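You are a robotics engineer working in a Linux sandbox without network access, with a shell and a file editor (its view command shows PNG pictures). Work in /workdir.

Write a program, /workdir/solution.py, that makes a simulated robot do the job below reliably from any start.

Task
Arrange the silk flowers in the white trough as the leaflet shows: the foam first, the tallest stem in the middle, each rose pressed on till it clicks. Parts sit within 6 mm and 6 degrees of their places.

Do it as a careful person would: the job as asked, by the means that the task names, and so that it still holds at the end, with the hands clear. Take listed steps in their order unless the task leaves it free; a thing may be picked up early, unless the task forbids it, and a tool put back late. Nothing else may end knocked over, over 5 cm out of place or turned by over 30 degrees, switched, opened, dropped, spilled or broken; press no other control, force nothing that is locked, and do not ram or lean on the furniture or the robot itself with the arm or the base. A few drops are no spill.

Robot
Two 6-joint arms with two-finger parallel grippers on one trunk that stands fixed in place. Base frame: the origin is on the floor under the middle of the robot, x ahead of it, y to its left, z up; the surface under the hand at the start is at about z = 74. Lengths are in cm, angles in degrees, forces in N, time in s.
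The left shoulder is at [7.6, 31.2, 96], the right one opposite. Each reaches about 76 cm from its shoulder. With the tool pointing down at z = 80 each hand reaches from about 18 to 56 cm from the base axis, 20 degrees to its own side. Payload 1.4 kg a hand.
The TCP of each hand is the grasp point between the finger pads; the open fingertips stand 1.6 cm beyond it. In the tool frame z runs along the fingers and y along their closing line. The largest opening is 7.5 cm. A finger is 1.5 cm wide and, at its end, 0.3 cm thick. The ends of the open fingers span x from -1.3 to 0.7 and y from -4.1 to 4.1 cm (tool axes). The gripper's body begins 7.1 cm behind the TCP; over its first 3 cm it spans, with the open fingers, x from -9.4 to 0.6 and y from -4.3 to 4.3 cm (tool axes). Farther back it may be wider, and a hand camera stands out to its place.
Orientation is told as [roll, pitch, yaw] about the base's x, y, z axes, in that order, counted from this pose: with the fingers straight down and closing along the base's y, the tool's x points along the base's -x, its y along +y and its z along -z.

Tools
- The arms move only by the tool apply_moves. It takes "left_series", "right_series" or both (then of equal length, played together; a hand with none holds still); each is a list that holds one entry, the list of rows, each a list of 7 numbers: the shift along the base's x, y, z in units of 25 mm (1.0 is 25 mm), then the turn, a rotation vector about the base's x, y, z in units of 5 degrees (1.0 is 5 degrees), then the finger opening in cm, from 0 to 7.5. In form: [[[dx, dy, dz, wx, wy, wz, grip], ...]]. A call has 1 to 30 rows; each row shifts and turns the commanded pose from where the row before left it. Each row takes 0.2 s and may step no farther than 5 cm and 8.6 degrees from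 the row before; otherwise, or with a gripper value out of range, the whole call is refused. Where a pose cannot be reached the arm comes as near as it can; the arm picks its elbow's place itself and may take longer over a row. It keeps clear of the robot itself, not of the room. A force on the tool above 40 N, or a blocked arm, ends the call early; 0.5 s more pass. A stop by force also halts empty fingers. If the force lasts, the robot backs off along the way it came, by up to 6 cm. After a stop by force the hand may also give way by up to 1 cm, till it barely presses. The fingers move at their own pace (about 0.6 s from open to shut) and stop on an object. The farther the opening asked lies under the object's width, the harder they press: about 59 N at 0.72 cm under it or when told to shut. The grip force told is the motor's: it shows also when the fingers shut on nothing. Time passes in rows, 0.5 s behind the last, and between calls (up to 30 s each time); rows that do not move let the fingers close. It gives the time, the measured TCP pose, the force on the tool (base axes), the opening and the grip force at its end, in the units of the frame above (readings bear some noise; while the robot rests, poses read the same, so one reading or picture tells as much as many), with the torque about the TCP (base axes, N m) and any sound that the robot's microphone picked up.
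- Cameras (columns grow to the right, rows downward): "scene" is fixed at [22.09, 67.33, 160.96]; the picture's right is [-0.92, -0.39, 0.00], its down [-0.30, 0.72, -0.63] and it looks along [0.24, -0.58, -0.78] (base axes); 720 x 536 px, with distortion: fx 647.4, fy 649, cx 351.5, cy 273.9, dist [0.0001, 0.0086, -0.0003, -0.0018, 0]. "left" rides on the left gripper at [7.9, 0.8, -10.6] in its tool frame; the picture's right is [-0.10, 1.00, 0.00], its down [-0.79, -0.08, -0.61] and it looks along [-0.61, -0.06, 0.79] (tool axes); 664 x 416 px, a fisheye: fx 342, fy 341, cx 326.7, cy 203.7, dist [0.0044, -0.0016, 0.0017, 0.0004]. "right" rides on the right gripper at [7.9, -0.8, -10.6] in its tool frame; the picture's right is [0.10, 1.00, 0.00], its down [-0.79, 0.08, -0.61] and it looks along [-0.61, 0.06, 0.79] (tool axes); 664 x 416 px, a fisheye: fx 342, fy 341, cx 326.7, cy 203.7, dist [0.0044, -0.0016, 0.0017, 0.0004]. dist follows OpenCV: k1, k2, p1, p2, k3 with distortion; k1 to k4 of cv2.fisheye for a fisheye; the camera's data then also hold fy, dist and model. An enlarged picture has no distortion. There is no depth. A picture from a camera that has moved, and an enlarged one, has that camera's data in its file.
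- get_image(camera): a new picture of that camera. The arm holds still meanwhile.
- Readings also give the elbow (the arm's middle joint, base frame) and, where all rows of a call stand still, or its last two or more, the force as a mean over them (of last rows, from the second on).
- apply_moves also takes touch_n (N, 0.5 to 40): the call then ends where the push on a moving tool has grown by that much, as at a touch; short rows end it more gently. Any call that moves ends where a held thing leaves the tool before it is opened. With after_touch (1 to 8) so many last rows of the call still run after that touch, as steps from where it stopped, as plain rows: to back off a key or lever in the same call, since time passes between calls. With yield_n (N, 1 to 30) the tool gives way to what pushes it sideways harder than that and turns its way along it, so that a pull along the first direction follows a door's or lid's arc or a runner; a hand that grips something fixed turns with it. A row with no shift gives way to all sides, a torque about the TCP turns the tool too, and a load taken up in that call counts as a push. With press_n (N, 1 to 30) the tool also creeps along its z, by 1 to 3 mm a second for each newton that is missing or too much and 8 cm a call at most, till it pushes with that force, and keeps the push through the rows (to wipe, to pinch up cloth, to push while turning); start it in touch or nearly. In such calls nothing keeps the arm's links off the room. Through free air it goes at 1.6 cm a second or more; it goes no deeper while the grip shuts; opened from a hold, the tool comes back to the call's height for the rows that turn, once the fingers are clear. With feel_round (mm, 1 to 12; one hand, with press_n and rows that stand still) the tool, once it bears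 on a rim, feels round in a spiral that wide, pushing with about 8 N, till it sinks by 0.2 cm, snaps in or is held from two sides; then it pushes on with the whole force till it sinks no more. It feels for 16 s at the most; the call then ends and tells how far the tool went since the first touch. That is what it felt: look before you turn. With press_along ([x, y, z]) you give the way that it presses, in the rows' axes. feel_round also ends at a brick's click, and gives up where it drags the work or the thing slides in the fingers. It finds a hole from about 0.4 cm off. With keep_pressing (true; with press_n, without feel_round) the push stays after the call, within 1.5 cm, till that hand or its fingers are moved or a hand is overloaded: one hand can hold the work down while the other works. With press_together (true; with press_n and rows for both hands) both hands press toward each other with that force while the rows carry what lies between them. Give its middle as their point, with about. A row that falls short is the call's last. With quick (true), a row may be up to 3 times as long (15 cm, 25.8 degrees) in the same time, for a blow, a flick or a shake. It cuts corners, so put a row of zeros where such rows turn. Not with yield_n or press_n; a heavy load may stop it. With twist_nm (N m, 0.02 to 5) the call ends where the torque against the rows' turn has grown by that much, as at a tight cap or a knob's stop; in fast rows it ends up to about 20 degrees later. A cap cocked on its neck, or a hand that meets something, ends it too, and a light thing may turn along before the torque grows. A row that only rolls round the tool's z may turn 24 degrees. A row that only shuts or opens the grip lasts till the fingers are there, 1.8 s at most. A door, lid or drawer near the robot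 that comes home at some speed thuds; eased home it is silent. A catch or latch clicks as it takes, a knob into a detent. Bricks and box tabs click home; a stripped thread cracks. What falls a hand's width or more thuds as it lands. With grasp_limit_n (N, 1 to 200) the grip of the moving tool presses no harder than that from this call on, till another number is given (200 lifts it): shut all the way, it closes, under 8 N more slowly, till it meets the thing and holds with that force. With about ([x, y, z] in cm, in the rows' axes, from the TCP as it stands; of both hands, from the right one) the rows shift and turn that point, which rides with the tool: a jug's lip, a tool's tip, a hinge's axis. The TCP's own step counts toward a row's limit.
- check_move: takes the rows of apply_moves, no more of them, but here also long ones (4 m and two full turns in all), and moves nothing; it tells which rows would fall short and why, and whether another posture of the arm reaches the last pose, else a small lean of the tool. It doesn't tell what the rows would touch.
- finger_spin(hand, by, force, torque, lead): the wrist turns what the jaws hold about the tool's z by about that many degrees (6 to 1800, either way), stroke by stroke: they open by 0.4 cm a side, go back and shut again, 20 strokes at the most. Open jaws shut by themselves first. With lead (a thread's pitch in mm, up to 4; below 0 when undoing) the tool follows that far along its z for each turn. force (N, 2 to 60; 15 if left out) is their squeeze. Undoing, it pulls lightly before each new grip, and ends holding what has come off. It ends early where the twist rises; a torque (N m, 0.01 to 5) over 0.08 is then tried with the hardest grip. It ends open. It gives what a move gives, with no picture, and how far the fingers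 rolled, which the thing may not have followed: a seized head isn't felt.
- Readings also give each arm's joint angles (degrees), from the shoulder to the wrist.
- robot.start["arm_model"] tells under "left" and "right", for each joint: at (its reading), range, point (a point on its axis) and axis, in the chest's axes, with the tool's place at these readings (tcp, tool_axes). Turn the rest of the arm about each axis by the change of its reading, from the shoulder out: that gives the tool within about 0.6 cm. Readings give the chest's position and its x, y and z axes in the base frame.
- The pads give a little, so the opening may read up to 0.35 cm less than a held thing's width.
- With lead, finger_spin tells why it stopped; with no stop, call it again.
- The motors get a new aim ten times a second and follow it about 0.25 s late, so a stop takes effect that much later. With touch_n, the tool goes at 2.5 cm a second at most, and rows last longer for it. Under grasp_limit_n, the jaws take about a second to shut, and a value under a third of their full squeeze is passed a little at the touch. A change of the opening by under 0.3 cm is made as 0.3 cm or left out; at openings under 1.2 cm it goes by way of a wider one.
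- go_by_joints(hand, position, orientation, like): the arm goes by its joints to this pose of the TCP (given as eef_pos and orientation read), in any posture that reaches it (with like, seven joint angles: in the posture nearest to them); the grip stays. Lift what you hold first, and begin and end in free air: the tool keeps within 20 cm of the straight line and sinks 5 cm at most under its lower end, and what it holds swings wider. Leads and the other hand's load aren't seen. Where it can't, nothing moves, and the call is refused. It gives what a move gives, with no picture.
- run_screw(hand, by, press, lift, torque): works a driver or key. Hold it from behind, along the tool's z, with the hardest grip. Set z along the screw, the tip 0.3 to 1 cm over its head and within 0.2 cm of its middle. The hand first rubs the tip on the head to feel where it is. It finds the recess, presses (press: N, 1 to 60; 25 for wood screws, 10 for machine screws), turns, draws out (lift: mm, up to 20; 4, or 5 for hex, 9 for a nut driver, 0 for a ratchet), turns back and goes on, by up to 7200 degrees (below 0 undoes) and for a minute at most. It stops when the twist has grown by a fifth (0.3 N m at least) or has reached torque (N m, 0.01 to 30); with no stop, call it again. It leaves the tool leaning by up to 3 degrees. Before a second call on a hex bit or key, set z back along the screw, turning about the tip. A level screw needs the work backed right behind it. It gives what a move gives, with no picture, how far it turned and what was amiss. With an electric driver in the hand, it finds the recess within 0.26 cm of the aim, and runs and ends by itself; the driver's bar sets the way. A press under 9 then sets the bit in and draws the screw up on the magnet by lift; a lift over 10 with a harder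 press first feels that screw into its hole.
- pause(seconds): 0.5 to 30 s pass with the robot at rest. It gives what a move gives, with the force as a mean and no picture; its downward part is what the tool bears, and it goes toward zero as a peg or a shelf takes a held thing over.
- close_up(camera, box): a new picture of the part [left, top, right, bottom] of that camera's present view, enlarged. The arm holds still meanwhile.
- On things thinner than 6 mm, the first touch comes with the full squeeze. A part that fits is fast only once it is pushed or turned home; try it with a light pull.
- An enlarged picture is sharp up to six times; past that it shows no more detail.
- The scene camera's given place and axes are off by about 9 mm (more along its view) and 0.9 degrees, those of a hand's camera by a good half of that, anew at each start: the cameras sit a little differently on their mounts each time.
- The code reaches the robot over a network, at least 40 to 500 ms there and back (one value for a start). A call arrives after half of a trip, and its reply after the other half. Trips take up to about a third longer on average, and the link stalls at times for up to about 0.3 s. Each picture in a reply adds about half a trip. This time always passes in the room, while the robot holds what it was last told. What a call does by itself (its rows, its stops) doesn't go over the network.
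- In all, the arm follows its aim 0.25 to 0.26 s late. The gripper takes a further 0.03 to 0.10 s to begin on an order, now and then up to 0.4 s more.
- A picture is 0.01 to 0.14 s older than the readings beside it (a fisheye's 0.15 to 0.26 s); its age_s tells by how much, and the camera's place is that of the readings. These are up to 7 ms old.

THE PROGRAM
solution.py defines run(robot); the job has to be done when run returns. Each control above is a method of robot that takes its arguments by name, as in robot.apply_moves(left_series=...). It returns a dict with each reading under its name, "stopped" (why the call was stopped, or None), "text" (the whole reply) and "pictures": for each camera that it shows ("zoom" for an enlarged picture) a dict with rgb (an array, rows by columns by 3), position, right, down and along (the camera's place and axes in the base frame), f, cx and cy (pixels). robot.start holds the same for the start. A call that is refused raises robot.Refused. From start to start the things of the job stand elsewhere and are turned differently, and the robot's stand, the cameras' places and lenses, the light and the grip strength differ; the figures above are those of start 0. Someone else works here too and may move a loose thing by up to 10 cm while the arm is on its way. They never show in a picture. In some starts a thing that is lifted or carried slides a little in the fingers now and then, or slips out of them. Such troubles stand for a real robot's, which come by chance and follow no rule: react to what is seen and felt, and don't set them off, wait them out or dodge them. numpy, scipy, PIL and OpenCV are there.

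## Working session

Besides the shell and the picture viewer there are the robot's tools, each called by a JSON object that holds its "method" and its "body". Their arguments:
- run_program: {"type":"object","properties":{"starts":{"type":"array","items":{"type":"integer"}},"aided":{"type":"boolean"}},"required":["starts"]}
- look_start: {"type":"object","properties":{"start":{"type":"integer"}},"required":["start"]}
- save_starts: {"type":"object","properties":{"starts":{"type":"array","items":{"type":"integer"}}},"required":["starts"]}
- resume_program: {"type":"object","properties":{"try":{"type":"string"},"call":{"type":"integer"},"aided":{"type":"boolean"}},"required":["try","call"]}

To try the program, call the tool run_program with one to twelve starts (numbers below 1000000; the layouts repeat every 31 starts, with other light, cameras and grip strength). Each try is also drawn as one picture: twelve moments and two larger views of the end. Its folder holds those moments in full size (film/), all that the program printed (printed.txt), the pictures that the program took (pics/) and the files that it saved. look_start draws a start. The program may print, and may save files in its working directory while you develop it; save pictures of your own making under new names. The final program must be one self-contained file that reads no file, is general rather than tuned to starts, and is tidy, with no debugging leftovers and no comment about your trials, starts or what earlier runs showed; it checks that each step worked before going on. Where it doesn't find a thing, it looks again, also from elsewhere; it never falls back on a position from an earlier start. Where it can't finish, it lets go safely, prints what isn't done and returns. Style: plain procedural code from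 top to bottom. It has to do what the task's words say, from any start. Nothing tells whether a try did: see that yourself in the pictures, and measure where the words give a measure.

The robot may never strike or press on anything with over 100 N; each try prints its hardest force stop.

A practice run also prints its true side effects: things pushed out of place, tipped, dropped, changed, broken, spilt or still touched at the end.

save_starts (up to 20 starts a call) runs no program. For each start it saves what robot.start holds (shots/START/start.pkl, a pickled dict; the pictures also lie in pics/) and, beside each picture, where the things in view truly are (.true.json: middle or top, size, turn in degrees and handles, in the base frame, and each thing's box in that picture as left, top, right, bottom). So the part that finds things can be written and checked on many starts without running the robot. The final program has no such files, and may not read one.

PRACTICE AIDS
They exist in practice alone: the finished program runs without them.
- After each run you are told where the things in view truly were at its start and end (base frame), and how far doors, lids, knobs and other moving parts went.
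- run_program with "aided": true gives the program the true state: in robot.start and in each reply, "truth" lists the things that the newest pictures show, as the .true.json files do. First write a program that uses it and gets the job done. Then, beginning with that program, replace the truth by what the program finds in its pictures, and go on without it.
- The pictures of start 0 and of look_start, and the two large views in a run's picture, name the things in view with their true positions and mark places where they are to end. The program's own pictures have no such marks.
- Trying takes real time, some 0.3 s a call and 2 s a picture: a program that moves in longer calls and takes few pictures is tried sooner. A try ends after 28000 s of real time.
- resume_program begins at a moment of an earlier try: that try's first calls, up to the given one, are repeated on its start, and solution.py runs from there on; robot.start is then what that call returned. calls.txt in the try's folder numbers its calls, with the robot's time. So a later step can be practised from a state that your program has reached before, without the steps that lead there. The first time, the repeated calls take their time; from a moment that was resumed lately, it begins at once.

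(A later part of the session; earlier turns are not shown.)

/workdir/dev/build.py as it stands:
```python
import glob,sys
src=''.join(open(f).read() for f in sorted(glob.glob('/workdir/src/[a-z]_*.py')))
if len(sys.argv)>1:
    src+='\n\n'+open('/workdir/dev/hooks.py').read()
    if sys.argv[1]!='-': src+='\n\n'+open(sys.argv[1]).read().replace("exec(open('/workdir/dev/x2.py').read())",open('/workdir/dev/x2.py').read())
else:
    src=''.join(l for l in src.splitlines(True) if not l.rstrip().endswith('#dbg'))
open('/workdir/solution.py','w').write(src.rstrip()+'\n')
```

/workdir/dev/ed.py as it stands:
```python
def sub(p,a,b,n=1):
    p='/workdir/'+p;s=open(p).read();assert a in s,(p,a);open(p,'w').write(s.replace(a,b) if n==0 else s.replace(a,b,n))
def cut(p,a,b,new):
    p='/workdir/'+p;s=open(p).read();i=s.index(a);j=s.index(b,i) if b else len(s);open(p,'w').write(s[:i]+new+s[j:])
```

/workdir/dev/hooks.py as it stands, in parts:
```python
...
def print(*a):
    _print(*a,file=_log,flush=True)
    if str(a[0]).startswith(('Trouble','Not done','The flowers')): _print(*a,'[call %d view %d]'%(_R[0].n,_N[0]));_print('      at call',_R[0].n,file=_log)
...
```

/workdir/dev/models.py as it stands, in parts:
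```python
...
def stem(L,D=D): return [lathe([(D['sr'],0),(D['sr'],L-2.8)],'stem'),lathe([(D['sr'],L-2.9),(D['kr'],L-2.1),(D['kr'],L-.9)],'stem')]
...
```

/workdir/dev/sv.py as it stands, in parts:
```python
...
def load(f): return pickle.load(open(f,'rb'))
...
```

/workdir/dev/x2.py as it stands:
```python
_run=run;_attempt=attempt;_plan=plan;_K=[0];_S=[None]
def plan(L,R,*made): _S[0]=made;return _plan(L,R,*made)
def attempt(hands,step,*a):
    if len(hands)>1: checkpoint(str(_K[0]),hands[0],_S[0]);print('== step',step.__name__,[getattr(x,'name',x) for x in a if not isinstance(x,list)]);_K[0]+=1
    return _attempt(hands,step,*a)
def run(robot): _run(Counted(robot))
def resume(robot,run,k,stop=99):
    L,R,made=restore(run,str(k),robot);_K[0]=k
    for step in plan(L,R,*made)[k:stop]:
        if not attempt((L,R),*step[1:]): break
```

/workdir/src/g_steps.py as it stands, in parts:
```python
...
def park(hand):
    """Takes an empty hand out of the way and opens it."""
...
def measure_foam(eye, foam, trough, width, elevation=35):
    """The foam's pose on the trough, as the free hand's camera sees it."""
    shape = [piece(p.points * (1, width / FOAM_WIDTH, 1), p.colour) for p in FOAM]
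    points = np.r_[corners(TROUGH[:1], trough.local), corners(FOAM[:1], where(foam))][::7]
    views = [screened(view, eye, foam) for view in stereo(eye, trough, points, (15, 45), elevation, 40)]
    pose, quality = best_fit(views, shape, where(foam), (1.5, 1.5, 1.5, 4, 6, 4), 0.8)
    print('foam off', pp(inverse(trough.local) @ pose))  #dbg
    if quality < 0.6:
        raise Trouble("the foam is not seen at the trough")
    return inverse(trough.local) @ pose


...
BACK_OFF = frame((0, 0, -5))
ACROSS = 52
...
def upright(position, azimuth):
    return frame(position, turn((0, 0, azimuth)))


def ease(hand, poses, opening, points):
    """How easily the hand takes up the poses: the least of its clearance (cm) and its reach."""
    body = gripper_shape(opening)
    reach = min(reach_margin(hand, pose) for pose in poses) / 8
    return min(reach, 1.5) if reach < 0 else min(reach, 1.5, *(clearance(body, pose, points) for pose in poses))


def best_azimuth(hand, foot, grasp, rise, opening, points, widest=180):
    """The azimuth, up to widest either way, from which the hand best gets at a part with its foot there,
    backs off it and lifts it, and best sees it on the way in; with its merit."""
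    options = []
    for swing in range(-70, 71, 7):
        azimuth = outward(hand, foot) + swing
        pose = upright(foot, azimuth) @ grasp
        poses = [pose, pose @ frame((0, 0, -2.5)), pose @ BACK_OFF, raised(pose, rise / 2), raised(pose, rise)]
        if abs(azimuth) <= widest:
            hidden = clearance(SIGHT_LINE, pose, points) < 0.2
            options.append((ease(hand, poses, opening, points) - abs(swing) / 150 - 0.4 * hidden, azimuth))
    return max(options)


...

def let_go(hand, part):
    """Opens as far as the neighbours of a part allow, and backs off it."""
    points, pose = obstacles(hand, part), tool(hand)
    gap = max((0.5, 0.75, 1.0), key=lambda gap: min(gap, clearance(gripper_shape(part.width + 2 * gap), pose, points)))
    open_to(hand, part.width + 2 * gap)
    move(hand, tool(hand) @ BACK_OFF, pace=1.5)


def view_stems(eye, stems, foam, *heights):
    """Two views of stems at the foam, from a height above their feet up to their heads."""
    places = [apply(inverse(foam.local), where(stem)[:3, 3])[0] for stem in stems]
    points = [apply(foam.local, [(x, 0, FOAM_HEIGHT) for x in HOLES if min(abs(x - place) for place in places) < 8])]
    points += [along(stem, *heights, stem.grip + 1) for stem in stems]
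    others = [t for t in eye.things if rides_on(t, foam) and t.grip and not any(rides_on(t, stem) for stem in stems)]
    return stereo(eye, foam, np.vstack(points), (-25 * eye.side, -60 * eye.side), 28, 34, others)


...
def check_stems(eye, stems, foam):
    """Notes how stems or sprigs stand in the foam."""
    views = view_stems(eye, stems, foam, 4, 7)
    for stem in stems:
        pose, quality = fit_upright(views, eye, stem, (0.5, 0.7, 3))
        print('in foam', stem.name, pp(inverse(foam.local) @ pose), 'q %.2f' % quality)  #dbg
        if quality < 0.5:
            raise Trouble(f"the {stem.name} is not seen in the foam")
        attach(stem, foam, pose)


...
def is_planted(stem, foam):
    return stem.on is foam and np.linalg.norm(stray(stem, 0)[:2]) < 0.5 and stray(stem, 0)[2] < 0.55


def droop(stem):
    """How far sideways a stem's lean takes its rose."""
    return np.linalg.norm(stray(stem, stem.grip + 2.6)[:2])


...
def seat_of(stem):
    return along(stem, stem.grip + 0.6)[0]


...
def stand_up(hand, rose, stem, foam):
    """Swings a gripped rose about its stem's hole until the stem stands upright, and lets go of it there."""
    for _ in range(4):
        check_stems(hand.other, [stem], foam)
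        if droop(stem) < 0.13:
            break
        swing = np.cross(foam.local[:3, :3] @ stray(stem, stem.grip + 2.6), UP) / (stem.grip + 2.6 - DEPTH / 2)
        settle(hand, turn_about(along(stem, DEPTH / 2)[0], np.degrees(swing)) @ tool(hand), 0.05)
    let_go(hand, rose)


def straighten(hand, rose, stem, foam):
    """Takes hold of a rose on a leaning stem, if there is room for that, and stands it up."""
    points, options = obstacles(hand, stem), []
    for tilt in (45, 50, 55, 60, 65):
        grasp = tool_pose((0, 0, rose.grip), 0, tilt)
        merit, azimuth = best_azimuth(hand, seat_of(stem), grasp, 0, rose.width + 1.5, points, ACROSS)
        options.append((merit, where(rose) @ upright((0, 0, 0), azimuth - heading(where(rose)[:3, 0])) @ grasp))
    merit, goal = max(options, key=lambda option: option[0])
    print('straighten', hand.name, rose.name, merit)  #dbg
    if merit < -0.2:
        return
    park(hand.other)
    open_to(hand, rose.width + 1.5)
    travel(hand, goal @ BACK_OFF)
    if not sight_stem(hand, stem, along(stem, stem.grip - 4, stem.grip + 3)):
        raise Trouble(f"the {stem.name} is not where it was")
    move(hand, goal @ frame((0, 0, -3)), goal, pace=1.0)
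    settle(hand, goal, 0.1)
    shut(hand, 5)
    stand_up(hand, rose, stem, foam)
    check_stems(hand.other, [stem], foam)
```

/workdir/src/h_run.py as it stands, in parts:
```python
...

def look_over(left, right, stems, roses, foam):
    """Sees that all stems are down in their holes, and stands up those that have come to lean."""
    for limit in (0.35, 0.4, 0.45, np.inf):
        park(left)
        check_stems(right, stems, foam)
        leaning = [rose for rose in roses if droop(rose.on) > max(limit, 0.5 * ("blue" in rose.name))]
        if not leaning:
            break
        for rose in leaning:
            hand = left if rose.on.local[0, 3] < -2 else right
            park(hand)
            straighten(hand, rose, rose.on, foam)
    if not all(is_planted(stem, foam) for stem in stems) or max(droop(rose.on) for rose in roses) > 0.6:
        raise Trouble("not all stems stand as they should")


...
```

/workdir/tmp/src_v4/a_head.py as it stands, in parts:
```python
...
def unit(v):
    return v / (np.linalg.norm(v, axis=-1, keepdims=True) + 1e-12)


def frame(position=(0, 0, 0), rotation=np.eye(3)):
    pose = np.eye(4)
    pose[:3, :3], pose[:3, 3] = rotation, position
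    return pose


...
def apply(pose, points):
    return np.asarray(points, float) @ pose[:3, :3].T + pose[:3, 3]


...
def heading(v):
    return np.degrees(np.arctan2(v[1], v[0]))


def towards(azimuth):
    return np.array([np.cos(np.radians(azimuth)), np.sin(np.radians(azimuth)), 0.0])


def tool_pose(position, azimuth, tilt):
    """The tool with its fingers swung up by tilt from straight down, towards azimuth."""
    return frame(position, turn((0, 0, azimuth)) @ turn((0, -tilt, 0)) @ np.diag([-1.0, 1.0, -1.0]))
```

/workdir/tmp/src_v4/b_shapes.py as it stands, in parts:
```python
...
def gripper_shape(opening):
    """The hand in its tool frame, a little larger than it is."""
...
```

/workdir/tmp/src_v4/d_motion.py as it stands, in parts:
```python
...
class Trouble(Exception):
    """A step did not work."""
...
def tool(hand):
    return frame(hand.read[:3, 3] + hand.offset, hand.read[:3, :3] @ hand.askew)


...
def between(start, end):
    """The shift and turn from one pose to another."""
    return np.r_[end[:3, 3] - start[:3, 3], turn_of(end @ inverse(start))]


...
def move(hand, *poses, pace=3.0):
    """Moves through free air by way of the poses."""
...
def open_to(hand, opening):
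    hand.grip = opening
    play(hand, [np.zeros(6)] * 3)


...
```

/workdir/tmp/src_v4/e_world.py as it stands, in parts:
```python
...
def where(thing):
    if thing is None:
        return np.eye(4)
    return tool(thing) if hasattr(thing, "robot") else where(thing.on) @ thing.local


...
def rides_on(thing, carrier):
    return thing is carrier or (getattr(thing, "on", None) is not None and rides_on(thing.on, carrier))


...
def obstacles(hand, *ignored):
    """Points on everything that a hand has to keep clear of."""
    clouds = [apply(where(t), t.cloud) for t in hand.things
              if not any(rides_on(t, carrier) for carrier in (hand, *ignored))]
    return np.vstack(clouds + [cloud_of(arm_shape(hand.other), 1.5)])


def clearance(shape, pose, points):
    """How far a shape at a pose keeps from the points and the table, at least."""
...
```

View /workdir/tmp/a.png

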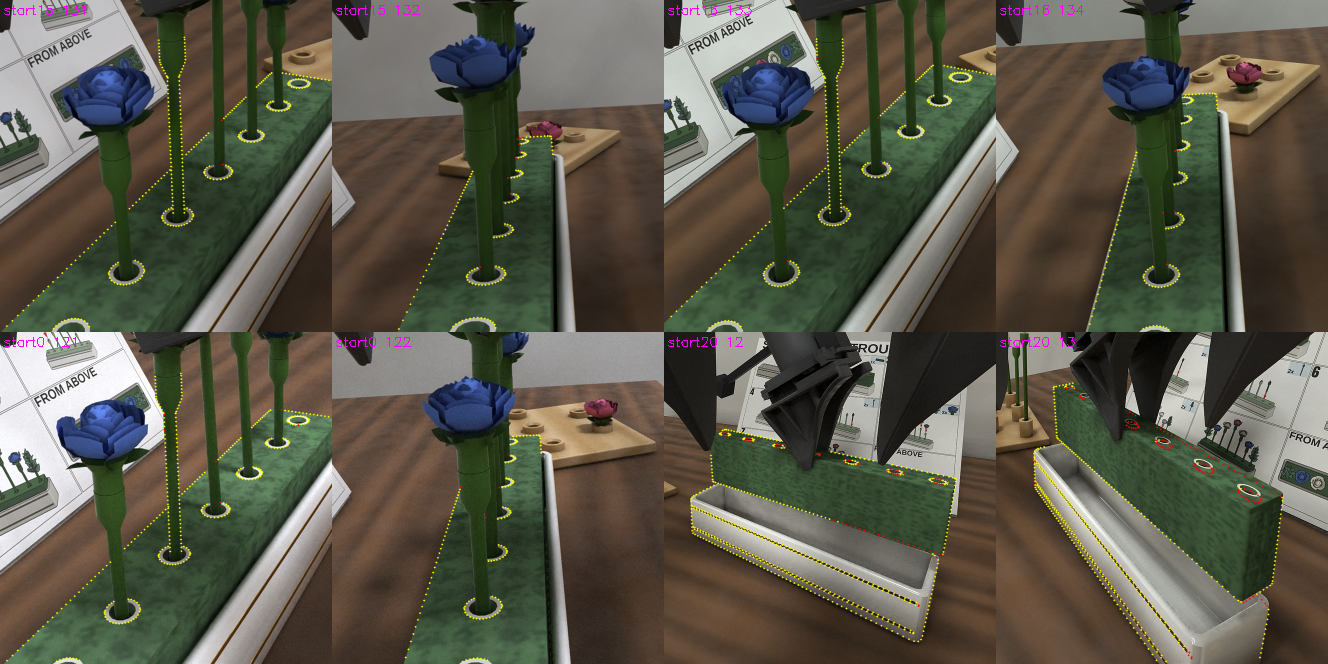

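```bash
cd /workdir; python3 - <<'E'
exec(open('/workdir/dev/ed.py').read())
cut('src/g_steps.py','def let_go','def view_stems','''def back_off(hand, points):
    """Draws the open hand up or back, whichever way keeps it farthest from the points, in steps that are each aimed anew."""
    start = tool(hand)
    back = -towards(heading(start[:3, 1]) - 90)
    ways = [unit(UP * up + back * (1 - up)) for up in (0.5, 0.7, 1.0, 0.35, 0.2)]
    way = max(ways, key=lambda way: min(ease(hand, [frame(way * cm) @ start], hand.width, points) - 0.2 * min(cm, 4) for cm in range(1, 7)))
    print('back off', way, [round(float(ease(hand, [frame(way * cm) @ start], hand.width, points)), 1) for cm in range(7)])  #dbg
    for cm in (1.2, 3, 6):
        move(hand, frame(way * cm) @ start, pace=1.0)
        print('    backed', between(frame(way * cm) @ start, tool(hand)))  #dbg


def let_go(hand, part):
    """Opens as far as the neighbours of a part allow, and backs off it."""
    points, pose = obstacles(hand, part), tool(hand)
    gap = max((0.5, 0.75, 1.0), key=lambda gap: min(gap, clearance(gripper_shape(part.width + 2 * gap), pose, points)))
    open_to(hand, part.width + 2 * gap)
    back_off(hand, points)


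''')
sub('src/h_run.py','''        move(hand, tool(hand) @ BACK_OFF, pace=1.5)
''','''        back_off(hand, points)
''')
sub('src/h_run.py','''    check_stems(hand.other, [stem], foam)
    for _ in range(2):
        if droop(stem) > 0.35:
            straighten(hand, rose, stem, foam)
''','''    check_stems(hand.other, [stem], foam)
''')
cut('src/h_run.py','def look_over','def run','''def look_over(left, right, stems, roses, foam, limit):
    """Sees that all stems are down in their holes, and stands up those that have come to lean by more than limit."""
    for rounds_left in (3, 2, 1, 0):
        park(left)
        check_stems(right, stems, foam)
        leaning = [rose for rose in roses if droop(rose.on) > limit]
        if not leaning or not rounds_left:
            break
        for rose in leaning:
            hand = left if rose.on.local[0, 3] < -2 else right
            park(hand)
            straighten(hand, rose, rose.on, foam)
        limit += 0.05
    if not all(is_planted(stem, foam) for stem in stems) or max(droop(rose.on) for rose in roses) > 0.6:
        raise Trouble("not all stems stand as they should")


def plan(left, right, trough, foam, stem_stand, rose_stand, stems, roses):
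    """The steps in the leaflet's order: what each is about, its function and its arguments."""
    holes = (0, 4.6, -4.6, 9.2, -9.2, 13.2, -13.2)
    planting = [(stem.name, set_stem, left, stem, foam, hole) for stem, hole in zip(stems, holes)]
    pressing = [(rose.name, set_rose, right, rose, stems[k], foam) for rose, k in zip(roses, (3, 4, 1, 2, 0))]
    looks = [("check of the roses", look_over, left, right, stems[:5], roses, foam, limit) for limit in (0.33, 0.42)]
    return [("first look", survey, left, right, stem_stand, rose_stand, roses), ("foam", set_foam, left, foam, trough),
            *planting[:5], *pressing, looks[0], *planting[5:], looks[1]]


''')
E
python3 dev/refit.py 2 0.9 040/20:013_1; grep -h 'in foam' runs/040_start{0,18}/log.txt | tail -0; for s in 15 16 0 18 20; do echo $s; awk '/step look_over/,0' runs/040_start$s/log.txt | grep 'in foam' | head -5 | cut -c9-70; done
```

```text
040/20:013_1 013_1 0.53 0.53 [0.52 0.38 0.2 ] [ 1.49 -1.71 -1.3 ]
15
tall stem [ 0.05 -0.03  2.92] lean [ 0.2 -0.1] yaw 59.2 q 0.87
medium stem [4.57 0.07 2.91] lean [ 1.9 -0.5] yaw 103.8 q 0.99
medium stem [-4.61  0.06  2.92] lean [1.9 0.1] yaw 64.0 q 1.00
short stem [9.25 0.06 2.93] lean [ 2.1 -1.8] yaw 100.6 q 0.96
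short stem [-9.21  0.1   2.93] lean [ 2.2 -1.5] yaw 69.9 q 0.9
16
tall stem [ 0.02 -0.    2.92] lean [0.2 0. ] yaw 59.9 q 0.95
medium stem [4.6  0.04 2.92] lean [0.3 0.1] yaw 104.3 q 0.99
medium stem [-4.66  0.03  2.95] lean [0.3 0.1] yaw 22.7 q 0.98
short stem [ 9.14 -0.02  2.92] lean [0.4 0.2] yaw 107.8 q 0.96
short stem [-9.18  0.03  2.93] lean [ 0.3 -0.2] yaw 69.6 q 0.9
0
tall stem [-0.07  0.09  2.92] lean [0.5 0.3] yaw 61.5 q 0.91
medium stem [4.58 0.02 2.87] lean [1.7 1.6] yaw 98.8 q 0.91
medium stem [-4.64  0.06  2.94] lean [ 1.7 -0.5] yaw 66.1 q 0.
short stem [ 9.21 -0.    2.88] lean [1.4 1.2] yaw 101.8 q 0.89
short stem [-9.15 -0.02  2.92] lean [1.  0.8] yaw 71.6 q 0.98
18
tall stem [0.04 0.06 2.93] lean [ 0.3 -0. ] yaw 61.2 q 1.00
medium stem [4.54 0.05 2.91] lean [-0.2  1.9] yaw 98.2 q 0.96
medium stem [-4.54  0.07  2.96] lean [ 2.1 -2. ] yaw 16.7 q 0.
short stem [ 9.2  -0.03  2.91] lean [1.2 1.3] yaw 101.6 q 1.00
short stem [-9.2  -0.02  2.94] lean [-1.3  1.2] yaw 70.7 q 0.9
20
tall stem [ 0.02 -0.02  2.92] lean [0.3 0.1] yaw 68.9 q 0.93
medium stem [ 4.65 -0.03  2.93] lean [ 0.3 -0. ] yaw 98.5 q 0.
medium stem [-4.54 -0.05  2.93] lean [0.4 0.8] yaw 67.2 q 0.95
short stem [ 9.22 -0.02  2.92] lean [0.3 0.1] yaw 107.9 q 0.96
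short stem [-9.16 -0.02  2.95] lean [0.3 0.1] yaw 65.7 q 0.94
```

View /workdir/tmp/a.png

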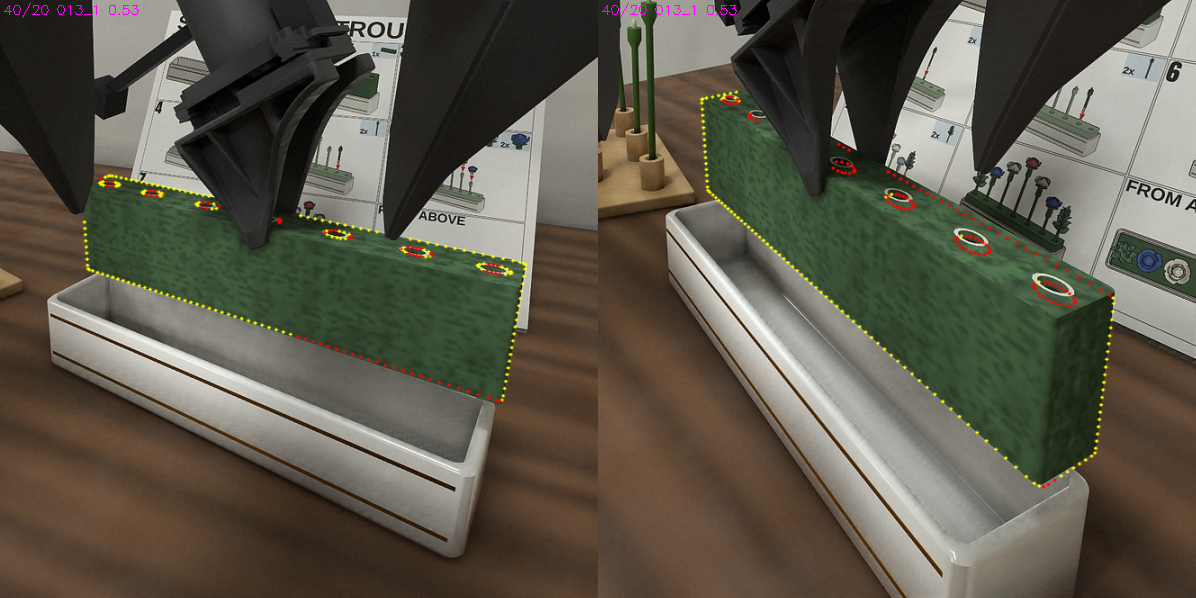

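```bash
cd /workdir; python3 - <<'E'
exec(open('/workdir/dev/ed.py').read())
sub('src/g_steps.py','''    if quality < 0.6:
        raise Trouble("the foam is not seen at the trough")''','''    if quality < 0.5:
        raise Trouble("the foam is not seen at the trough")''')
E
python3 dev/build.py dev/x2.py; df -h /workdir | tail -1; du -sh runs
```

```text
/dev/vda        252G  8.9G   73G  11% /
7.4G	runs
```

{"method": "run_program", "body": {"starts": [19,1,2,4,5,6]}}

```text
start 19: the program ran to its end; ended at 1657 s after 1143 calls; force stops 0; side effects: none; picture: runs/045_start19/film.png
truly, at the start (base frame, cm): white trough middle [49.7, 4.1, 76.9], turned -90.0 degrees; foam block middle [37.5, -2.8, 77.3], turned -91.0 degrees; short stem middle [46.1, 43.9, 80.7], turned -84.0 degrees; medium stem middle [50.5, 48.2, 82.5], turned -84.0 degrees; tall stem middle [52.6, 33.2, 84.3], turned -84.0 degrees; medium stem middle [51.7, 40.7, 82.5], turned -84.0 degrees; short stem middle [47.0, 36.4, 80.7], turned -84.0 degrees; leaf sprig middle [40.9, 47.2, 81.8], turned -84.0 degrees; leaf sprig middle [42.5, 32.3, 81.8], turned -84.0 degrees; blue silk rose middle [51.6, -34.0, 77.4], turned -85.0 degrees; white silk rose middle [59.3, -36.8, 77.4], turned -85.0 degrees; pink silk rose middle [51.0, -27.0, 77.4], turned -85.0 degrees; white silk rose middle [58.1, -22.9, 77.4], turned -85.0 degrees; blue silk rose middle [58.7, -29.9, 77.4], turned -85.0 degrees; stem stand middle [47.0, 40.2, 76.1], turned -84.0 degrees; flower head stand middle [54.8, -30.2, 75.1], turned -85.0 degrees
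truly, at the end (base frame, cm): white trough middle [49.7, 4.1, 76.9], turned -90.0 degrees; foam block middle [49.7, 4.0, 78.0], turned -90.0 degrees; short stem middle [49.6, 13.2, 83.1], turned 150.0 degrees; medium stem middle [49.7, 8.7, 84.9], turned -134.0 degrees; tall stem middle [49.6, 4.0, 86.7], turned -116.0 degrees; medium stem middle [49.6, -0.5, 84.9], turned -78.0 degrees; short stem middle [49.6, -5.1, 83.1], turned -45.0 degrees; leaf sprig middle [49.8, 17.4, 84.2], turned -54.0 degrees; leaf sprig middle [49.6, -9.3, 84.2], turned -143.0 degrees; blue silk rose middle [49.4, -5.0, 89.6], turned -44.0 degrees; white silk rose middle [49.7, 8.7, 93.2], turned -31.0 degrees; pink silk rose middle [49.6, 4.0, 96.8], turned -51.0 degrees; white silk rose middle [49.6, -0.5, 93.2], turned -65.0 degrees; blue silk rose middle [49.6, 13.2, 89.6], turned -91.0 degrees; stem stand middle [47.0, 40.2, 76.1], turned -84.0 degrees; flower head stand middle [54.6, -30.2, 75.1], turned -85.0 degrees
The flowers are arranged. [call 1143 view 192]

start 1: the program ran to its end; ended at 1288 s after 1053 calls; force stops 0; side effects: none; picture: runs/045_start1/film.png
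truly, at the start (base frame, cm): white trough middle [49.7, 4.1, 76.9], turned -90.0 degrees; foam block middle [36.5, 6.8, 77.3], turned -94.0 degrees; short stem middle [46.9, 43.2, 80.7], turned -68.0 degrees; medium stem middle [49.9, 48.5, 82.5], turned -68.0 degrees; tall stem middle [56.0, 34.7, 84.3], turned -68.0 degrees; medium stem middle [53.1, 41.7, 82.5], turned -68.0 degrees; short stem middle [49.7, 36.3, 80.7], turned -68.0 degrees; leaf sprig middle [40.9, 45.0, 81.8], turned -68.0 degrees; leaf sprig middle [46.5, 31.1, 81.8], turned -68.0 degrees; blue silk rose middle [47.8, -33.0, 77.4], turned -106.0 degrees; white silk rose middle [54.0, -38.4, 77.4], turned -106.0 degrees; pink silk rose middle [49.7, -26.2, 77.4], turned -106.0 degrees; white silk rose middle [57.9, -25.0, 77.4], turned -106.0 degrees; blue silk rose middle [56.0, -31.7, 77.4], turned -106.0 degrees; stem stand middle [48.8, 39.9, 76.1], turned -68.0 degrees; flower head stand middle [52.1, -30.6, 75.1], turned -106.0 degrees
truly, at the end (base frame, cm): white trough middle [49.7, 4.1, 76.9], turned -90.0 degrees; foam block middle [49.8, 4.2, 78.0], turned -90.0 degrees; short stem middle [49.8, 13.4, 83.1], turned 161.0 degrees; medium stem middle [49.8, 8.8, 84.9], turned -117.0 degrees; tall stem middle [49.9, 4.2, 86.7], turned -99.0 degrees; medium stem middle [49.8, -0.5, 84.9], turned -63.0 degrees; short stem middle [49.9, -5.0, 83.1], turned -40.0 degrees; leaf sprig middle [49.9, 17.2, 84.2], turned -38.0 degrees; leaf sprig middle [49.7, -9.1, 84.2], turned -127.0 degrees; blue silk rose middle [49.9, -5.0, 89.6], turned -55.0 degrees; white silk rose middle [49.8, 8.8, 93.2], turned -55.0 degrees; pink silk rose middle [49.9, 4.2, 96.8], turned -72.0 degrees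; white silk rose middle [49.8, -0.5, 93.2], turned -100.0 degrees; blue silk rose middle [49.8, 13.4, 89.6], turned -38.0 degrees; stem stand middle [48.7, 40.0, 76.1], turned -68.0 degrees; flower head stand middle [51.9, -30.5, 75.1], turned -106.0 degrees
The flowers are arranged. [call 1053 view 180]

start 2: the program ran to its end; ended at 1389 s after 1047 calls; force stops 0; side effects: none; picture: runs/045_start2/film.png
truly, at the start (base frame, cm): white trough middle [49.2, 3.1, 76.9], turned -73.0 degrees; foam block middle [36.7, 4.1, 77.3], turned -90.0 degrees; short stem middle [51.1, 38.9, 80.7], turned -80.0 degrees; medium stem middle [55.2, 43.4, 82.5], turned -80.0 degrees; tall stem middle [58.3, 28.7, 84.3], turned -80.0 degrees; medium stem middle [56.9, 36.1, 82.5], turned -80.0 degrees; short stem middle [52.4, 31.5, 80.7], turned -80.0 degrees; leaf sprig middle [45.7, 41.9, 81.8], turned -80.0 degrees; leaf sprig middle [48.3, 27.1, 81.8], turned -80.0 degrees; blue silk rose middle [48.6, -33.1, 77.4], turned -115.0 degrees; white silk rose middle [53.9, -39.4, 77.4], turned -115.0 degrees; pink silk rose middle [51.6, -26.7, 77.4], turned -115.0 degrees; white silk rose middle [59.9, -26.8, 77.4], turned -115.0 degrees; blue silk rose middle [56.9, -33.1, 77.4], turned -115.0 degrees; stem stand middle [52.3, 35.3, 76.1], turned -80.0 degrees; flower head stand middle [53.3, -31.4, 75.1], turned -115.0 degrees
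truly, at the end (base frame, cm): white trough middle [49.2, 3.1, 76.9], turned -73.0 degrees; foam block middle [49.1, 3.1, 78.0], turned -73.0 degrees; short stem middle [46.4, 12.0, 83.1], turned 162.0 degrees; medium stem middle [47.8, 7.5, 84.9], turned -121.0 degrees; tall stem middle [49.2, 3.2, 86.7], turned -118.0 degrees; medium stem middle [50.6, -1.1, 84.9], turned -64.0 degrees; short stem middle [51.8, -5.7, 83.1], turned -29.0 degrees; leaf sprig middle [45.5, 15.7, 84.2], turned -170.0 degrees; leaf sprig middle [53.1, -9.6, 84.2], turned -114.0 degrees; blue silk rose middle [51.8, -5.7, 89.6], turned -66.0 degrees; white silk rose middle [47.8, 7.5, 93.2], turned -91.0 degrees; pink silk rose middle [49.2, 3.2, 96.8], turned -69.0 degrees; white silk rose middle [50.8, -0.8, 93.2], turned -92.0 degrees; blue silk rose middle [46.2, 12.0, 89.6], turned -80.0 degrees; flower head stand middle [52.9, -31.4, 75.1], turned -115.0 degrees; stem stand middle [52.2, 35.3, 76.1], turned -80.0 degrees
The flowers are arranged. [call 1047 view 179]

start 4: the program ran to its end; ended at 1474 s after 986 calls; force stops 0; side effects: none; picture: runs/045_start4/film.png
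truly, at the start (base frame, cm): white trough middle [49.7, 4.1, 76.9], turned -90.0 degrees; foam block middle [37.5, -0.4, 77.3], turned -92.0 degrees; short stem middle [46.5, 42.6, 80.7], turned -95.0 degrees; medium stem middle [51.6, 46.0, 82.5], turned -95.0 degrees; tall stem middle [50.8, 30.9, 84.3], turned -95.0 degrees; medium stem middle [51.4, 38.4, 82.5], turned -95.0 degrees; short stem middle [45.9, 35.1, 80.7], turned -95.0 degrees; leaf sprig middle [42.0, 46.9, 81.8], turned -95.0 degrees; leaf sprig middle [40.7, 32.0, 81.8], turned -95.0 degrees; blue silk rose middle [46.3, -36.6, 77.4], turned -66.0 degrees; white silk rose middle [54.6, -36.8, 77.4], turned -66.0 degrees; pink silk rose middle [43.5, -30.2, 77.4], turned -66.0 degrees; white silk rose middle [49.0, -24.0, 77.4], turned -66.0 degrees; blue silk rose middle [51.8, -30.4, 77.4], turned -66.0 degrees; stem stand middle [46.7, 38.8, 76.1], turned -95.0 degrees; flower head stand middle [48.1, -32.0, 75.1], turned -66.0 degrees
truly, at the end (base frame, cm): white trough middle [49.7, 4.1, 76.9], turned -90.0 degrees; foam block middle [49.6, 4.0, 78.0], turned -90.0 degrees; short stem middle [49.6, 13.2, 83.1], turned 136.0 degrees; medium stem middle [49.6, 8.6, 84.9], turned -149.0 degrees; tall stem middle [49.6, 4.0, 86.7], turned -128.0 degrees; medium stem middle [49.6, -0.6, 84.9], turned -99.0 degrees; short stem middle [49.6, -5.2, 83.1], turned -45.0 degrees; leaf sprig middle [49.8, 17.0, 84.2], turned -64.0 degrees; leaf sprig middle [49.5, -9.3, 84.2], turned -152.0 degrees; blue silk rose middle [49.6, 13.2, 89.6], turned -55.0 degrees; white silk rose middle [49.6, 8.6, 93.2], turned -68.0 degrees; pink silk rose middle [49.6, 4.0, 96.8], turned -22.0 degrees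; white silk rose middle [49.6, -0.6, 93.2], turned -26.0 degrees; blue silk rose middle [49.6, -5.2, 89.6], turned -36.0 degrees; flower head stand middle [47.9, -32.0, 75.1], turned -67.0 degrees; stem stand middle [46.6, 38.8, 76.1], turned -95.0 degrees
The flowers are arranged. [call 986 view 166]

start 5: the program ran to its end; ended at 1326 s after 943 calls; force stops 0; side effects: none; picture: runs/045_start5/film.png
truly, at the start (base frame, cm): white trough middle [49.1, 4.4, 76.9], turned -74.0 degrees; foam block middle [36.7, 4.1, 77.3], turned -90.0 degrees; short stem middle [51.6, 41.0, 80.7], turned -109.0 degrees; medium stem middle [57.3, 43.0, 82.5], turned -109.0 degrees; tall stem middle [52.9, 28.6, 84.3], turned -109.0 degrees; medium stem middle [55.3, 35.7, 82.5], turned -109.0 degrees; short stem middle [49.1, 33.9, 80.7], turned -109.0 degrees; leaf sprig middle [48.2, 46.2, 81.8], turned -109.0 degrees; leaf sprig middle [43.3, 32.1, 81.8], turned -109.0 degrees; blue silk rose middle [49.7, -33.6, 77.4], turned -68.0 degrees; white silk rose middle [58.0, -34.0, 77.4], turned -68.0 degrees; pink silk rose middle [47.1, -27.1, 77.4], turned -68.0 degrees; white silk rose middle [52.8, -21.0, 77.4], turned -68.0 degrees; blue silk rose middle [55.4, -27.5, 77.4], turned -68.0 degrees; flower head stand middle [51.7, -29.0, 75.1], turned -68.0 degrees; stem stand middle [50.8, 37.3, 76.1], turned -109.0 degrees
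truly, at the end (base frame, cm): white trough middle [49.1, 4.4, 76.9], turned -74.0 degrees; foam block middle [49.1, 4.4, 78.0], turned -74.0 degrees; short stem middle [46.5, 13.2, 83.1], turned -173.0 degrees; medium stem middle [47.8, 8.8, 84.9], turned -151.0 degrees; tall stem middle [49.2, 4.5, 86.7], turned -137.0 degrees; medium stem middle [50.4, 0.0, 84.9], turned -84.0 degrees; short stem middle [51.6, -4.4, 83.1], turned -29.0 degrees; leaf sprig middle [45.4, 16.9, 84.2], turned 157.0 degrees; leaf sprig middle [52.9, -8.2, 84.2], turned -151.0 degrees; blue silk rose middle [51.6, -4.4, 89.6], turned -72.0 degrees; white silk rose middle [50.4, 0.0, 93.2], turned -39.0 degrees; pink silk rose middle [49.2, 4.5, 96.8], turned -28.0 degrees; white silk rose middle [47.8, 8.8, 93.2], turned -84.0 degrees; blue silk rose middle [46.5, 13.2, 89.6], turned -73.0 degrees; flower head stand middle [51.5, -29.1, 75.1], turned -68.0 degrees; stem stand middle [50.7, 37.3, 76.1], turned -109.0 degrees
The flowers are arranged. [call 943 view 158]

start 6: the program ran to its end; ended at 1189 s after 976 calls; force stops 0; side effects: none; picture: runs/045_start6/film.png
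truly, at the start (base frame, cm): white trough middle [50.4, 4.6, 76.9], turned -92.0 degrees; foam block middle [36.8, -6.3, 77.3], turned -96.0 degrees; short stem middle [53.5, 41.3, 80.7], turned -109.0 degrees; medium stem middle [59.2, 43.4, 82.5], turned -109.0 degrees; tall stem middle [54.9, 28.9, 84.3], turned -109.0 degrees; medium stem middle [57.3, 36.1, 82.5], turned -109.0 degrees; short stem middle [51.1, 34.2, 80.7], turned -109.0 degrees; leaf sprig middle [50.1, 46.6, 81.8], turned -109.0 degrees; leaf sprig middle [45.4, 32.4, 81.8], turned -109.0 degrees; blue silk rose middle [39.6, -33.4, 77.4], turned -118.0 degrees; white silk rose middle [44.5, -40.0, 77.4], turned -118.0 degrees; pink silk rose middle [43.0, -27.2, 77.4], turned -118.0 degrees; white silk rose middle [51.2, -27.7, 77.4], turned -118.0 degrees; blue silk rose middle [47.9, -33.9, 77.4], turned -118.0 degrees; flower head stand middle [44.4, -32.0, 75.1], turned -118.0 degrees; stem stand middle [52.8, 37.6, 76.1], turned -109.0 degrees
truly, at the end (base frame, cm): white trough middle [50.4, 4.6, 76.9], turned -92.0 degrees; foam block middle [50.5, 4.6, 78.0], turned -92.0 degrees; short stem middle [50.7, 13.8, 83.1], turned -151.0 degrees; medium stem middle [50.6, 9.2, 84.9], turned -153.0 degrees; tall stem middle [50.5, 4.7, 86.7], turned -137.0 degrees; medium stem middle [50.3, 0.0, 84.9], turned -101.0 degrees; short stem middle [50.2, -4.6, 83.1], turned -47.0 degrees; leaf sprig middle [51.0, 18.0, 84.2], turned -74.0 degrees; leaf sprig middle [50.2, -8.5, 84.1], turned -172.0 degrees; blue silk rose middle [50.7, 13.8, 89.6], turned -67.0 degrees; white silk rose middle [50.6, 9.2, 93.2], turned -90.0 degrees; pink silk rose middle [50.5, 4.7, 96.8], turned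 -84.0 degrees; white silk rose middle [50.3, 0.0, 93.2], turned -65.0 degrees; blue silk rose middle [50.2, -4.6, 89.6], turned -42.0 degrees; flower head stand middle [44.3, -31.9, 75.1], turned -118.0 degrees; stem stand middle [52.7, 37.6, 76.1], turned -108.0 degrees
The flowers are arranged. [call 976 view 169]
```

```bash
cd /workdir; grep 'in foam\|straighten\|== step' runs/045_start2/log.txt | awk '/look_over/,0' | cut -c1-90; for s in 19 1 4 5 6; do echo $s $(grep 'straighten\|step look' runs/045_start$s/log.txt | cut -c1-30 | sed 's/straighten//; s/== step look_over.*/|/'); done; grep -A3 'back off' runs/045_start19/log.txt | awk 'NR>25 && NR<52' | cut -c1-100
```

```text
== step look_over ['left', 'right', 'foam', 0.33]
in foam tall stem [-0.05  0.07  2.93] lean [ 0.2 -0. ] yaw 42.6 q 1.00
in foam medium stem [4.55 0.07 2.93] lean [2.1 1.9] yaw 96.2 q 0.96
in foam medium stem [-4.57 -0.02  2.94] lean [0.4 0.1] yaw 47.3 q 1.00
in foam short stem [ 9.19 -0.01  2.88] lean [1.2 1.4] yaw 85.4 q 0.98
in foam short stem [-9.2   0.01  2.94] lean [ 1.4 -0.8] yaw 8.9 q 1.00
straighten right blue rose -0.21792930792933485
straighten right white rose 0.4968621047353358
in foam medium stem [4.54 0.06 2.92] lean [2.1 2. ] yaw 96.2 q 0.99
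in foam medium stem [ 4.58 -0.01  2.94] lean [ 0.1 -0.2] yaw 96.2 q 0.98
in foam medium stem [4.61 0.02 2.93] lean [0.2 0.1] yaw 96.2 q 0.97
in foam tall stem [-0.05  0.07  2.94] lean [0.3 0. ] yaw 42.6 q 1.00
in foam medium stem [4.58 0.01 2.93] lean [0.3 0.2] yaw 96.2 q 0.99
in foam medium stem [-4.57 -0.01  2.94] lean [0.4 0.1] yaw 47.3 q 1.00
in foam short stem [9.15 0.06 2.91] lean [1.9 1.8] yaw 85.4 q 0.95
in foam short stem [-9.17  0.01  2.94] lean [ 1.4 -0.9] yaw 8.9 q 0.99
straighten right blue rose 0.35301056782603923
in foam short stem [9.18 0.07 2.95] lean [2.2 1.4] yaw 85.4 q 0.98
in foam short stem [9.24 0.07 2.94] lean [0.4 0.4] yaw 85.5 q 0.95
in foam short stem [9.24 0.06 2.94] lean [0.2 0.1] yaw 85.5 q 0.92
in foam tall stem [-0.05  0.07  2.93] lean [0.3 0. ] yaw 42.6 q 1.00
in foam medium stem [4.57 0.03 2.93] lean [0.3 0.1] yaw 96.2 q 1.00
in foam medium stem [-4.57 -0.01  2.93] lean [0.4 0.1] yaw 47.3 q 1.00
in foam short stem [9.22 0.1  2.91] lean [0.5 0.2] yaw 85.5 q 0.99
in foam short stem [-9.19  0.04  2.94] lean [ 1.6 -0.8] yaw 8.9 q 1.00
== step set_stem ['left', 'leaf sprig', 'foam', 13.2]
in foam leaf sprig [13.3   0.05  3.07] lean [-0.2 -0.2] yaw 34.3 q 0.79
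== step set_stem ['left', 'leaf sprig', 'foam', -13.2]
in foam leaf sprig [-13.09  -0.01   2.63] lean [-0.1 -0.1] yaw -1.6 q 0.88
== step look_over ['left', 'right', 'foam', 0.42]
in foam tall stem [-0.05  0.07  2.93] lean [0.2 0. ] yaw 42.6 q 1.00
in foam medium stem [4.59 0.04 2.93] lean [-1.1 -1.2] yaw 96.2 q 0.97
in foam medium stem [-4.58 -0.    2.93] lean [0.5 0.1] yaw 47.3 q 1.00
in foam short stem [9.22 0.12 2.92] lean [0.6 0.1] yaw 85.5 q 0.99
in foam short stem [-9.2   0.07  2.93] lean [ 1.9 -0.8] yaw 8.9 q 1.00
straighten right white rose -0.2673036441790449
in foam tall stem [-0.05  0.07  2.93] lean [0.2 0. ] yaw 42.6 q 1.00
in foam medium stem [ 4.63 -0.03  2.93] lean [-1.7 -1.5] yaw 96.2 q 0.98
in foam medium stem [-4.58 -0.02  2.92] lean [0.4 0.1] yaw 47.3 q 1.00
in foam short stem [9.22 0.11 2.91] lean [0.5 0.1] yaw 85.5 q 0.99
in foam short stem [-9.21  0.08  2.92] lean [ 2.  -0.7] yaw 8.9 q 1.00
straighten right white rose -0.2815783177711913
in foam tall stem [-0.05  0.07  2.93] lean [ 0.2 -0. ] yaw 42.6 q 1.00
in foam medium stem [ 4.63 -0.04  2.92] lean [-1.7 -1.5] yaw 96.2 q 0.98
in foam medium stem [-4.57 -0.02  2.92] lean [0.3 0. ] yaw 47.3 q 0.99
in foam short stem [9.22 0.11 2.91] lean [0.5 0. ] yaw 85.5 q 1.00
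in foam short stem [-9.21  0.07  2.92] lean [ 1.9 -0.7] yaw 8.9 q 1.00
straighten right white rose -0.2817382449089894
in foam tall stem [-0.05  0.07  2.93] lean [ 0.2 -0. ] yaw 42.6 q 1.00
in foam medium stem [ 4.63 -0.04  2.92] lean [-1.7 -1.5] yaw 96.2 q 0.98
in foam medium stem [-4.57 -0.02  2.92] lean [0.3 0. ] yaw 47.3 q 1.00
in foam short stem [9.22 0.11 2.91] lean [0.5 0. ] yaw 85.5 q 1.00
in foam short stem [-9.2   0.08  2.92] lean [ 2.  -0.7] yaw 8.9 q 0.99
19 | left blue rose 0.63 right white rose 1. left white rose 0.1 right pink rose 1.2 |
1 | right blue rose 0.9 left blue rose 1.31 left white rose 0.2 |
4 | right blue rose 0.3 |
5 | right blue rose 0.2 |
6 | right blue rose 0.8 |
back off [-0.46 -0.54  0.71] [1.0, 1.5, 1.5, 1.5, 1.5, 1.5, 1.5]
    backed [ 0.34  0.36  0.41  0.47 -1.    0.03]
    backed [-0.06 -0.06  0.04  0.05 -0.25  0.18]
    backed [ 0.08  0.12  0.09 -0.03  0.12 -0.14]
--
back off [-0.97 -0.04  0.24] [-0.2, 0.2, 0.4, 0.9, 1.5, 1.5, 1.5]
    backed [-0.17 -0.46 -1.4  -1.3   1.49  0.06]
    backed [-0.16  0.29 -0.15  0.48  0.58  0.3 ]
    backed [ 0.01  0.13  0.15  0.16 -0.18  0.06]
--
back off [-0.83 -0.28  0.47] [0.7, 0.8, 1.1, 1.4, 1.5, 1.5, 1.5]
    backed [ 0.07  0.01  0.12  0.04 -0.09  0.2 ]
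    backed [-0.16 -0.05 -0.02 -0.07 -0.03  0.14]
    backed [ 0.2  -0.03  0.12  0.41  0.04 -0.1 ]
--
back off [-0.27 -0.29  0.92] [0.7, 1.0, 1.2, 1.5, 1.5, 1.5, 1.4]
    backed [-0.27 -0.1  -1.07 -0.98  1.16  0.08]
    backed [-0.28 -0.19 -0.2  -0.34  0.83 -0.4 ]
    backed [-0.07 -0.02  0.06  0.03  0.19 -0.08]
--
back off [-0.32 -0.23  0.92] [0.3, 0.9, 1.4, 1.5, 1.5, 1.5, 1.5]
    backed [-0.09 -0.13 -0.99 -0.8   1.02  0.  ]
    backed [-0.2  -0.08 -0.11 -0.25  0.19  0.04]
    backed [ 0.08 -0.01 -0.08 -0.25  0.19  0.04]
--
back off [-0.46  0.54  0.71] [0.9, 1.2, 1.5, 1.5, 1.5, 1.5, 1.5]
```

```bash
cd /workdir; cat > tmp/q.py <<'E'
exec(open('/workdir/dev/sv.py').read().split("if __name__")[0])
import sys
for run in ('045_start2','045_start19','045_start1'):
  n,_,L,(made,)=load(f'/workdir/runs/{run}/cp_15.pkl');R=L.other
  trough,foam,ss,rs,stems,roses=made
  for rose in roses:
    stem=rose.on;hand=L if stem.local[0,3]<-2 else R
    pts=np.vstack([apply(where(t),t.cloud) for t in hand.things if not rides_on(t,stem)])
    out=[]
    for extra in (1.5,1.0):
      for widest in (52,75):
        opts=[]
        for tilt in (35,45,50,55,60,65,70):
            g=tool_pose((0,0,rose.grip),0,tilt)
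            m,az=best_azimuth(hand,seat_of(stem),g,0,rose.width+extra,pts,widest)
            p=upright(seat_of(stem),az)@g
            opts.append((round(float(m),2),tilt,int(az),round(float(ease(hand,[p,p@frame((0,0,-2.5)),p@BACK_OFF],rose.width+extra,pts)),2)))
        out.append(max(opts))
    print(run,rose.name,hand.name,out)
E
python3 tmp/q.py
```

```text
045_start2 blue rose right [(-0.36, 70, 28, -0.36), (0.1, 50, 70, 0.38), (-0.19, 70, 28, -0.19), (0.1, 50, 70, 0.38)]
045_start2 blue rose left [(0.65, 45, -44, 0.79), (0.77, 50, -72, 1.5), (0.65, 45, -44, 0.79), (0.7, 45, -72, 1.43)]
045_start2 white rose right [(0.14, 70, 47, 0.24), (0.92, 70, 68, 1.16), (0.2, 70, 40, 0.24), (0.92, 70, 68, 1.16)]
045_start2 white rose left [(1.36, 70, -48, 1.5), (1.36, 70, -48, 1.5), (1.36, 70, -48, 1.5), (1.36, 70, -48, 1.5)]
045_start2 pink rose right [(1.2, 70, 16, 1.34), (1.31, 45, 65, 1.5), (1.2, 70, 16, 1.34), (1.31, 45, 65, 1.5)]
045_start19 blue rose right [(0.2, 50, 50, 0.34), (0.4, 50, 57, 0.59), (0.2, 50, 50, 0.34), (0.4, 50, 57, 0.59)]
045_start19 blue rose left [(0.12, 50, -48, 0.31), (0.47, 50, -62, 0.75), (0.12, 50, -48, 0.31), (0.46, 50, -62, 0.74)]
045_start19 white rose right [(0.77, 70, 47, 0.87), (1.27, 70, 68, 1.5), (0.77, 70, 47, 0.87), (1.27, 70, 68, 1.5)]
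045_start19 white rose left [(0.72, 70, -46, 0.86), (1.22, 70, -67, 1.5), (0.72, 70, -46, 0.86), (1.22, 70, -67, 1.5)]
045_start19 pink rose right [(1.41, 50, 51, 1.5), (1.41, 50, 51, 1.5), (1.41, 50, 51, 1.5), (1.41, 50, 51, 1.5)]
045_start1 blue rose right [(0.1, 50, 50, 0.24), (0.32, 50, 57, 0.51), (0.1, 50, 50, 0.24), (0.32, 50, 57, 0.51)]
045_start1 blue rose left [(-0.02, 50, -48, 0.17), (0.29, 45, -62, 0.57), (-0.02, 50, -48, 0.17), (0.29, 45, -62, 0.57)]
045_start1 white rose right [(0.85, 70, 47, 0.94), (1.31, 70, 61, 1.5), (0.85, 70, 47, 0.94), (1.31, 70, 61, 1.5)]
045_start1 white rose left [(0.79, 70, -47, 0.93), (1.24, 70, -61, 1.47), (0.79, 70, -47, 0.93), (1.24, 70, -61, 1.47)]
045_start1 pink rose right [(1.41, 45, 51, 1.5), (1.41, 45, 51, 1.5), (1.41, 45, 51, 1.5), (1.41, 45, 51, 1.5)]
```

```bash
cd /workdir; python3 - <<'E'
exec(open('/workdir/dev/ed.py').read())
sub('src/g_steps.py','''def best_azimuth(hand, foot, grasp, rise, opening, points, widest=180):
    """The azimuth, up to widest either way, from which''','''def best_azimuth(hand, foot, grasp, rise, opening, points, widest=180, middle=0):
    """The azimuth, up to widest either way of middle, from which''')
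sub('src/g_steps.py','if abs(azimuth) <= widest:','if abs(azimuth - middle) <= widest:')
sub('src/g_steps.py','''    for tilt in (45, 50, 55, 60, 65):
        grasp = tool_pose((0, 0, rose.grip), 0, tilt)
        merit, azimuth = best_azimuth(hand, seat_of(stem), grasp, 0, rose.width + 1.5, points, ACROSS)''','''    for tilt in (45, 50, 55, 60, 65, 70):
        grasp = tool_pose((0, 0, rose.grip), 0, tilt)
        merit, azimuth = best_azimuth(hand, seat_of(stem), grasp, 0, rose.width + 1.5, points, 58, heading(foam.local[:3, 1]))''')
E
python3 dev/build.py dev/x2.py; cp -r src tmp/src_v5; python3 dev/build.py; cp solution.py tmp/clean_v5.py; python3 dev/build.py dev/x2.py; rm -rf runs/0[012]*/pics runs/03[0-3]*/pics
```

```text
(no output)
```

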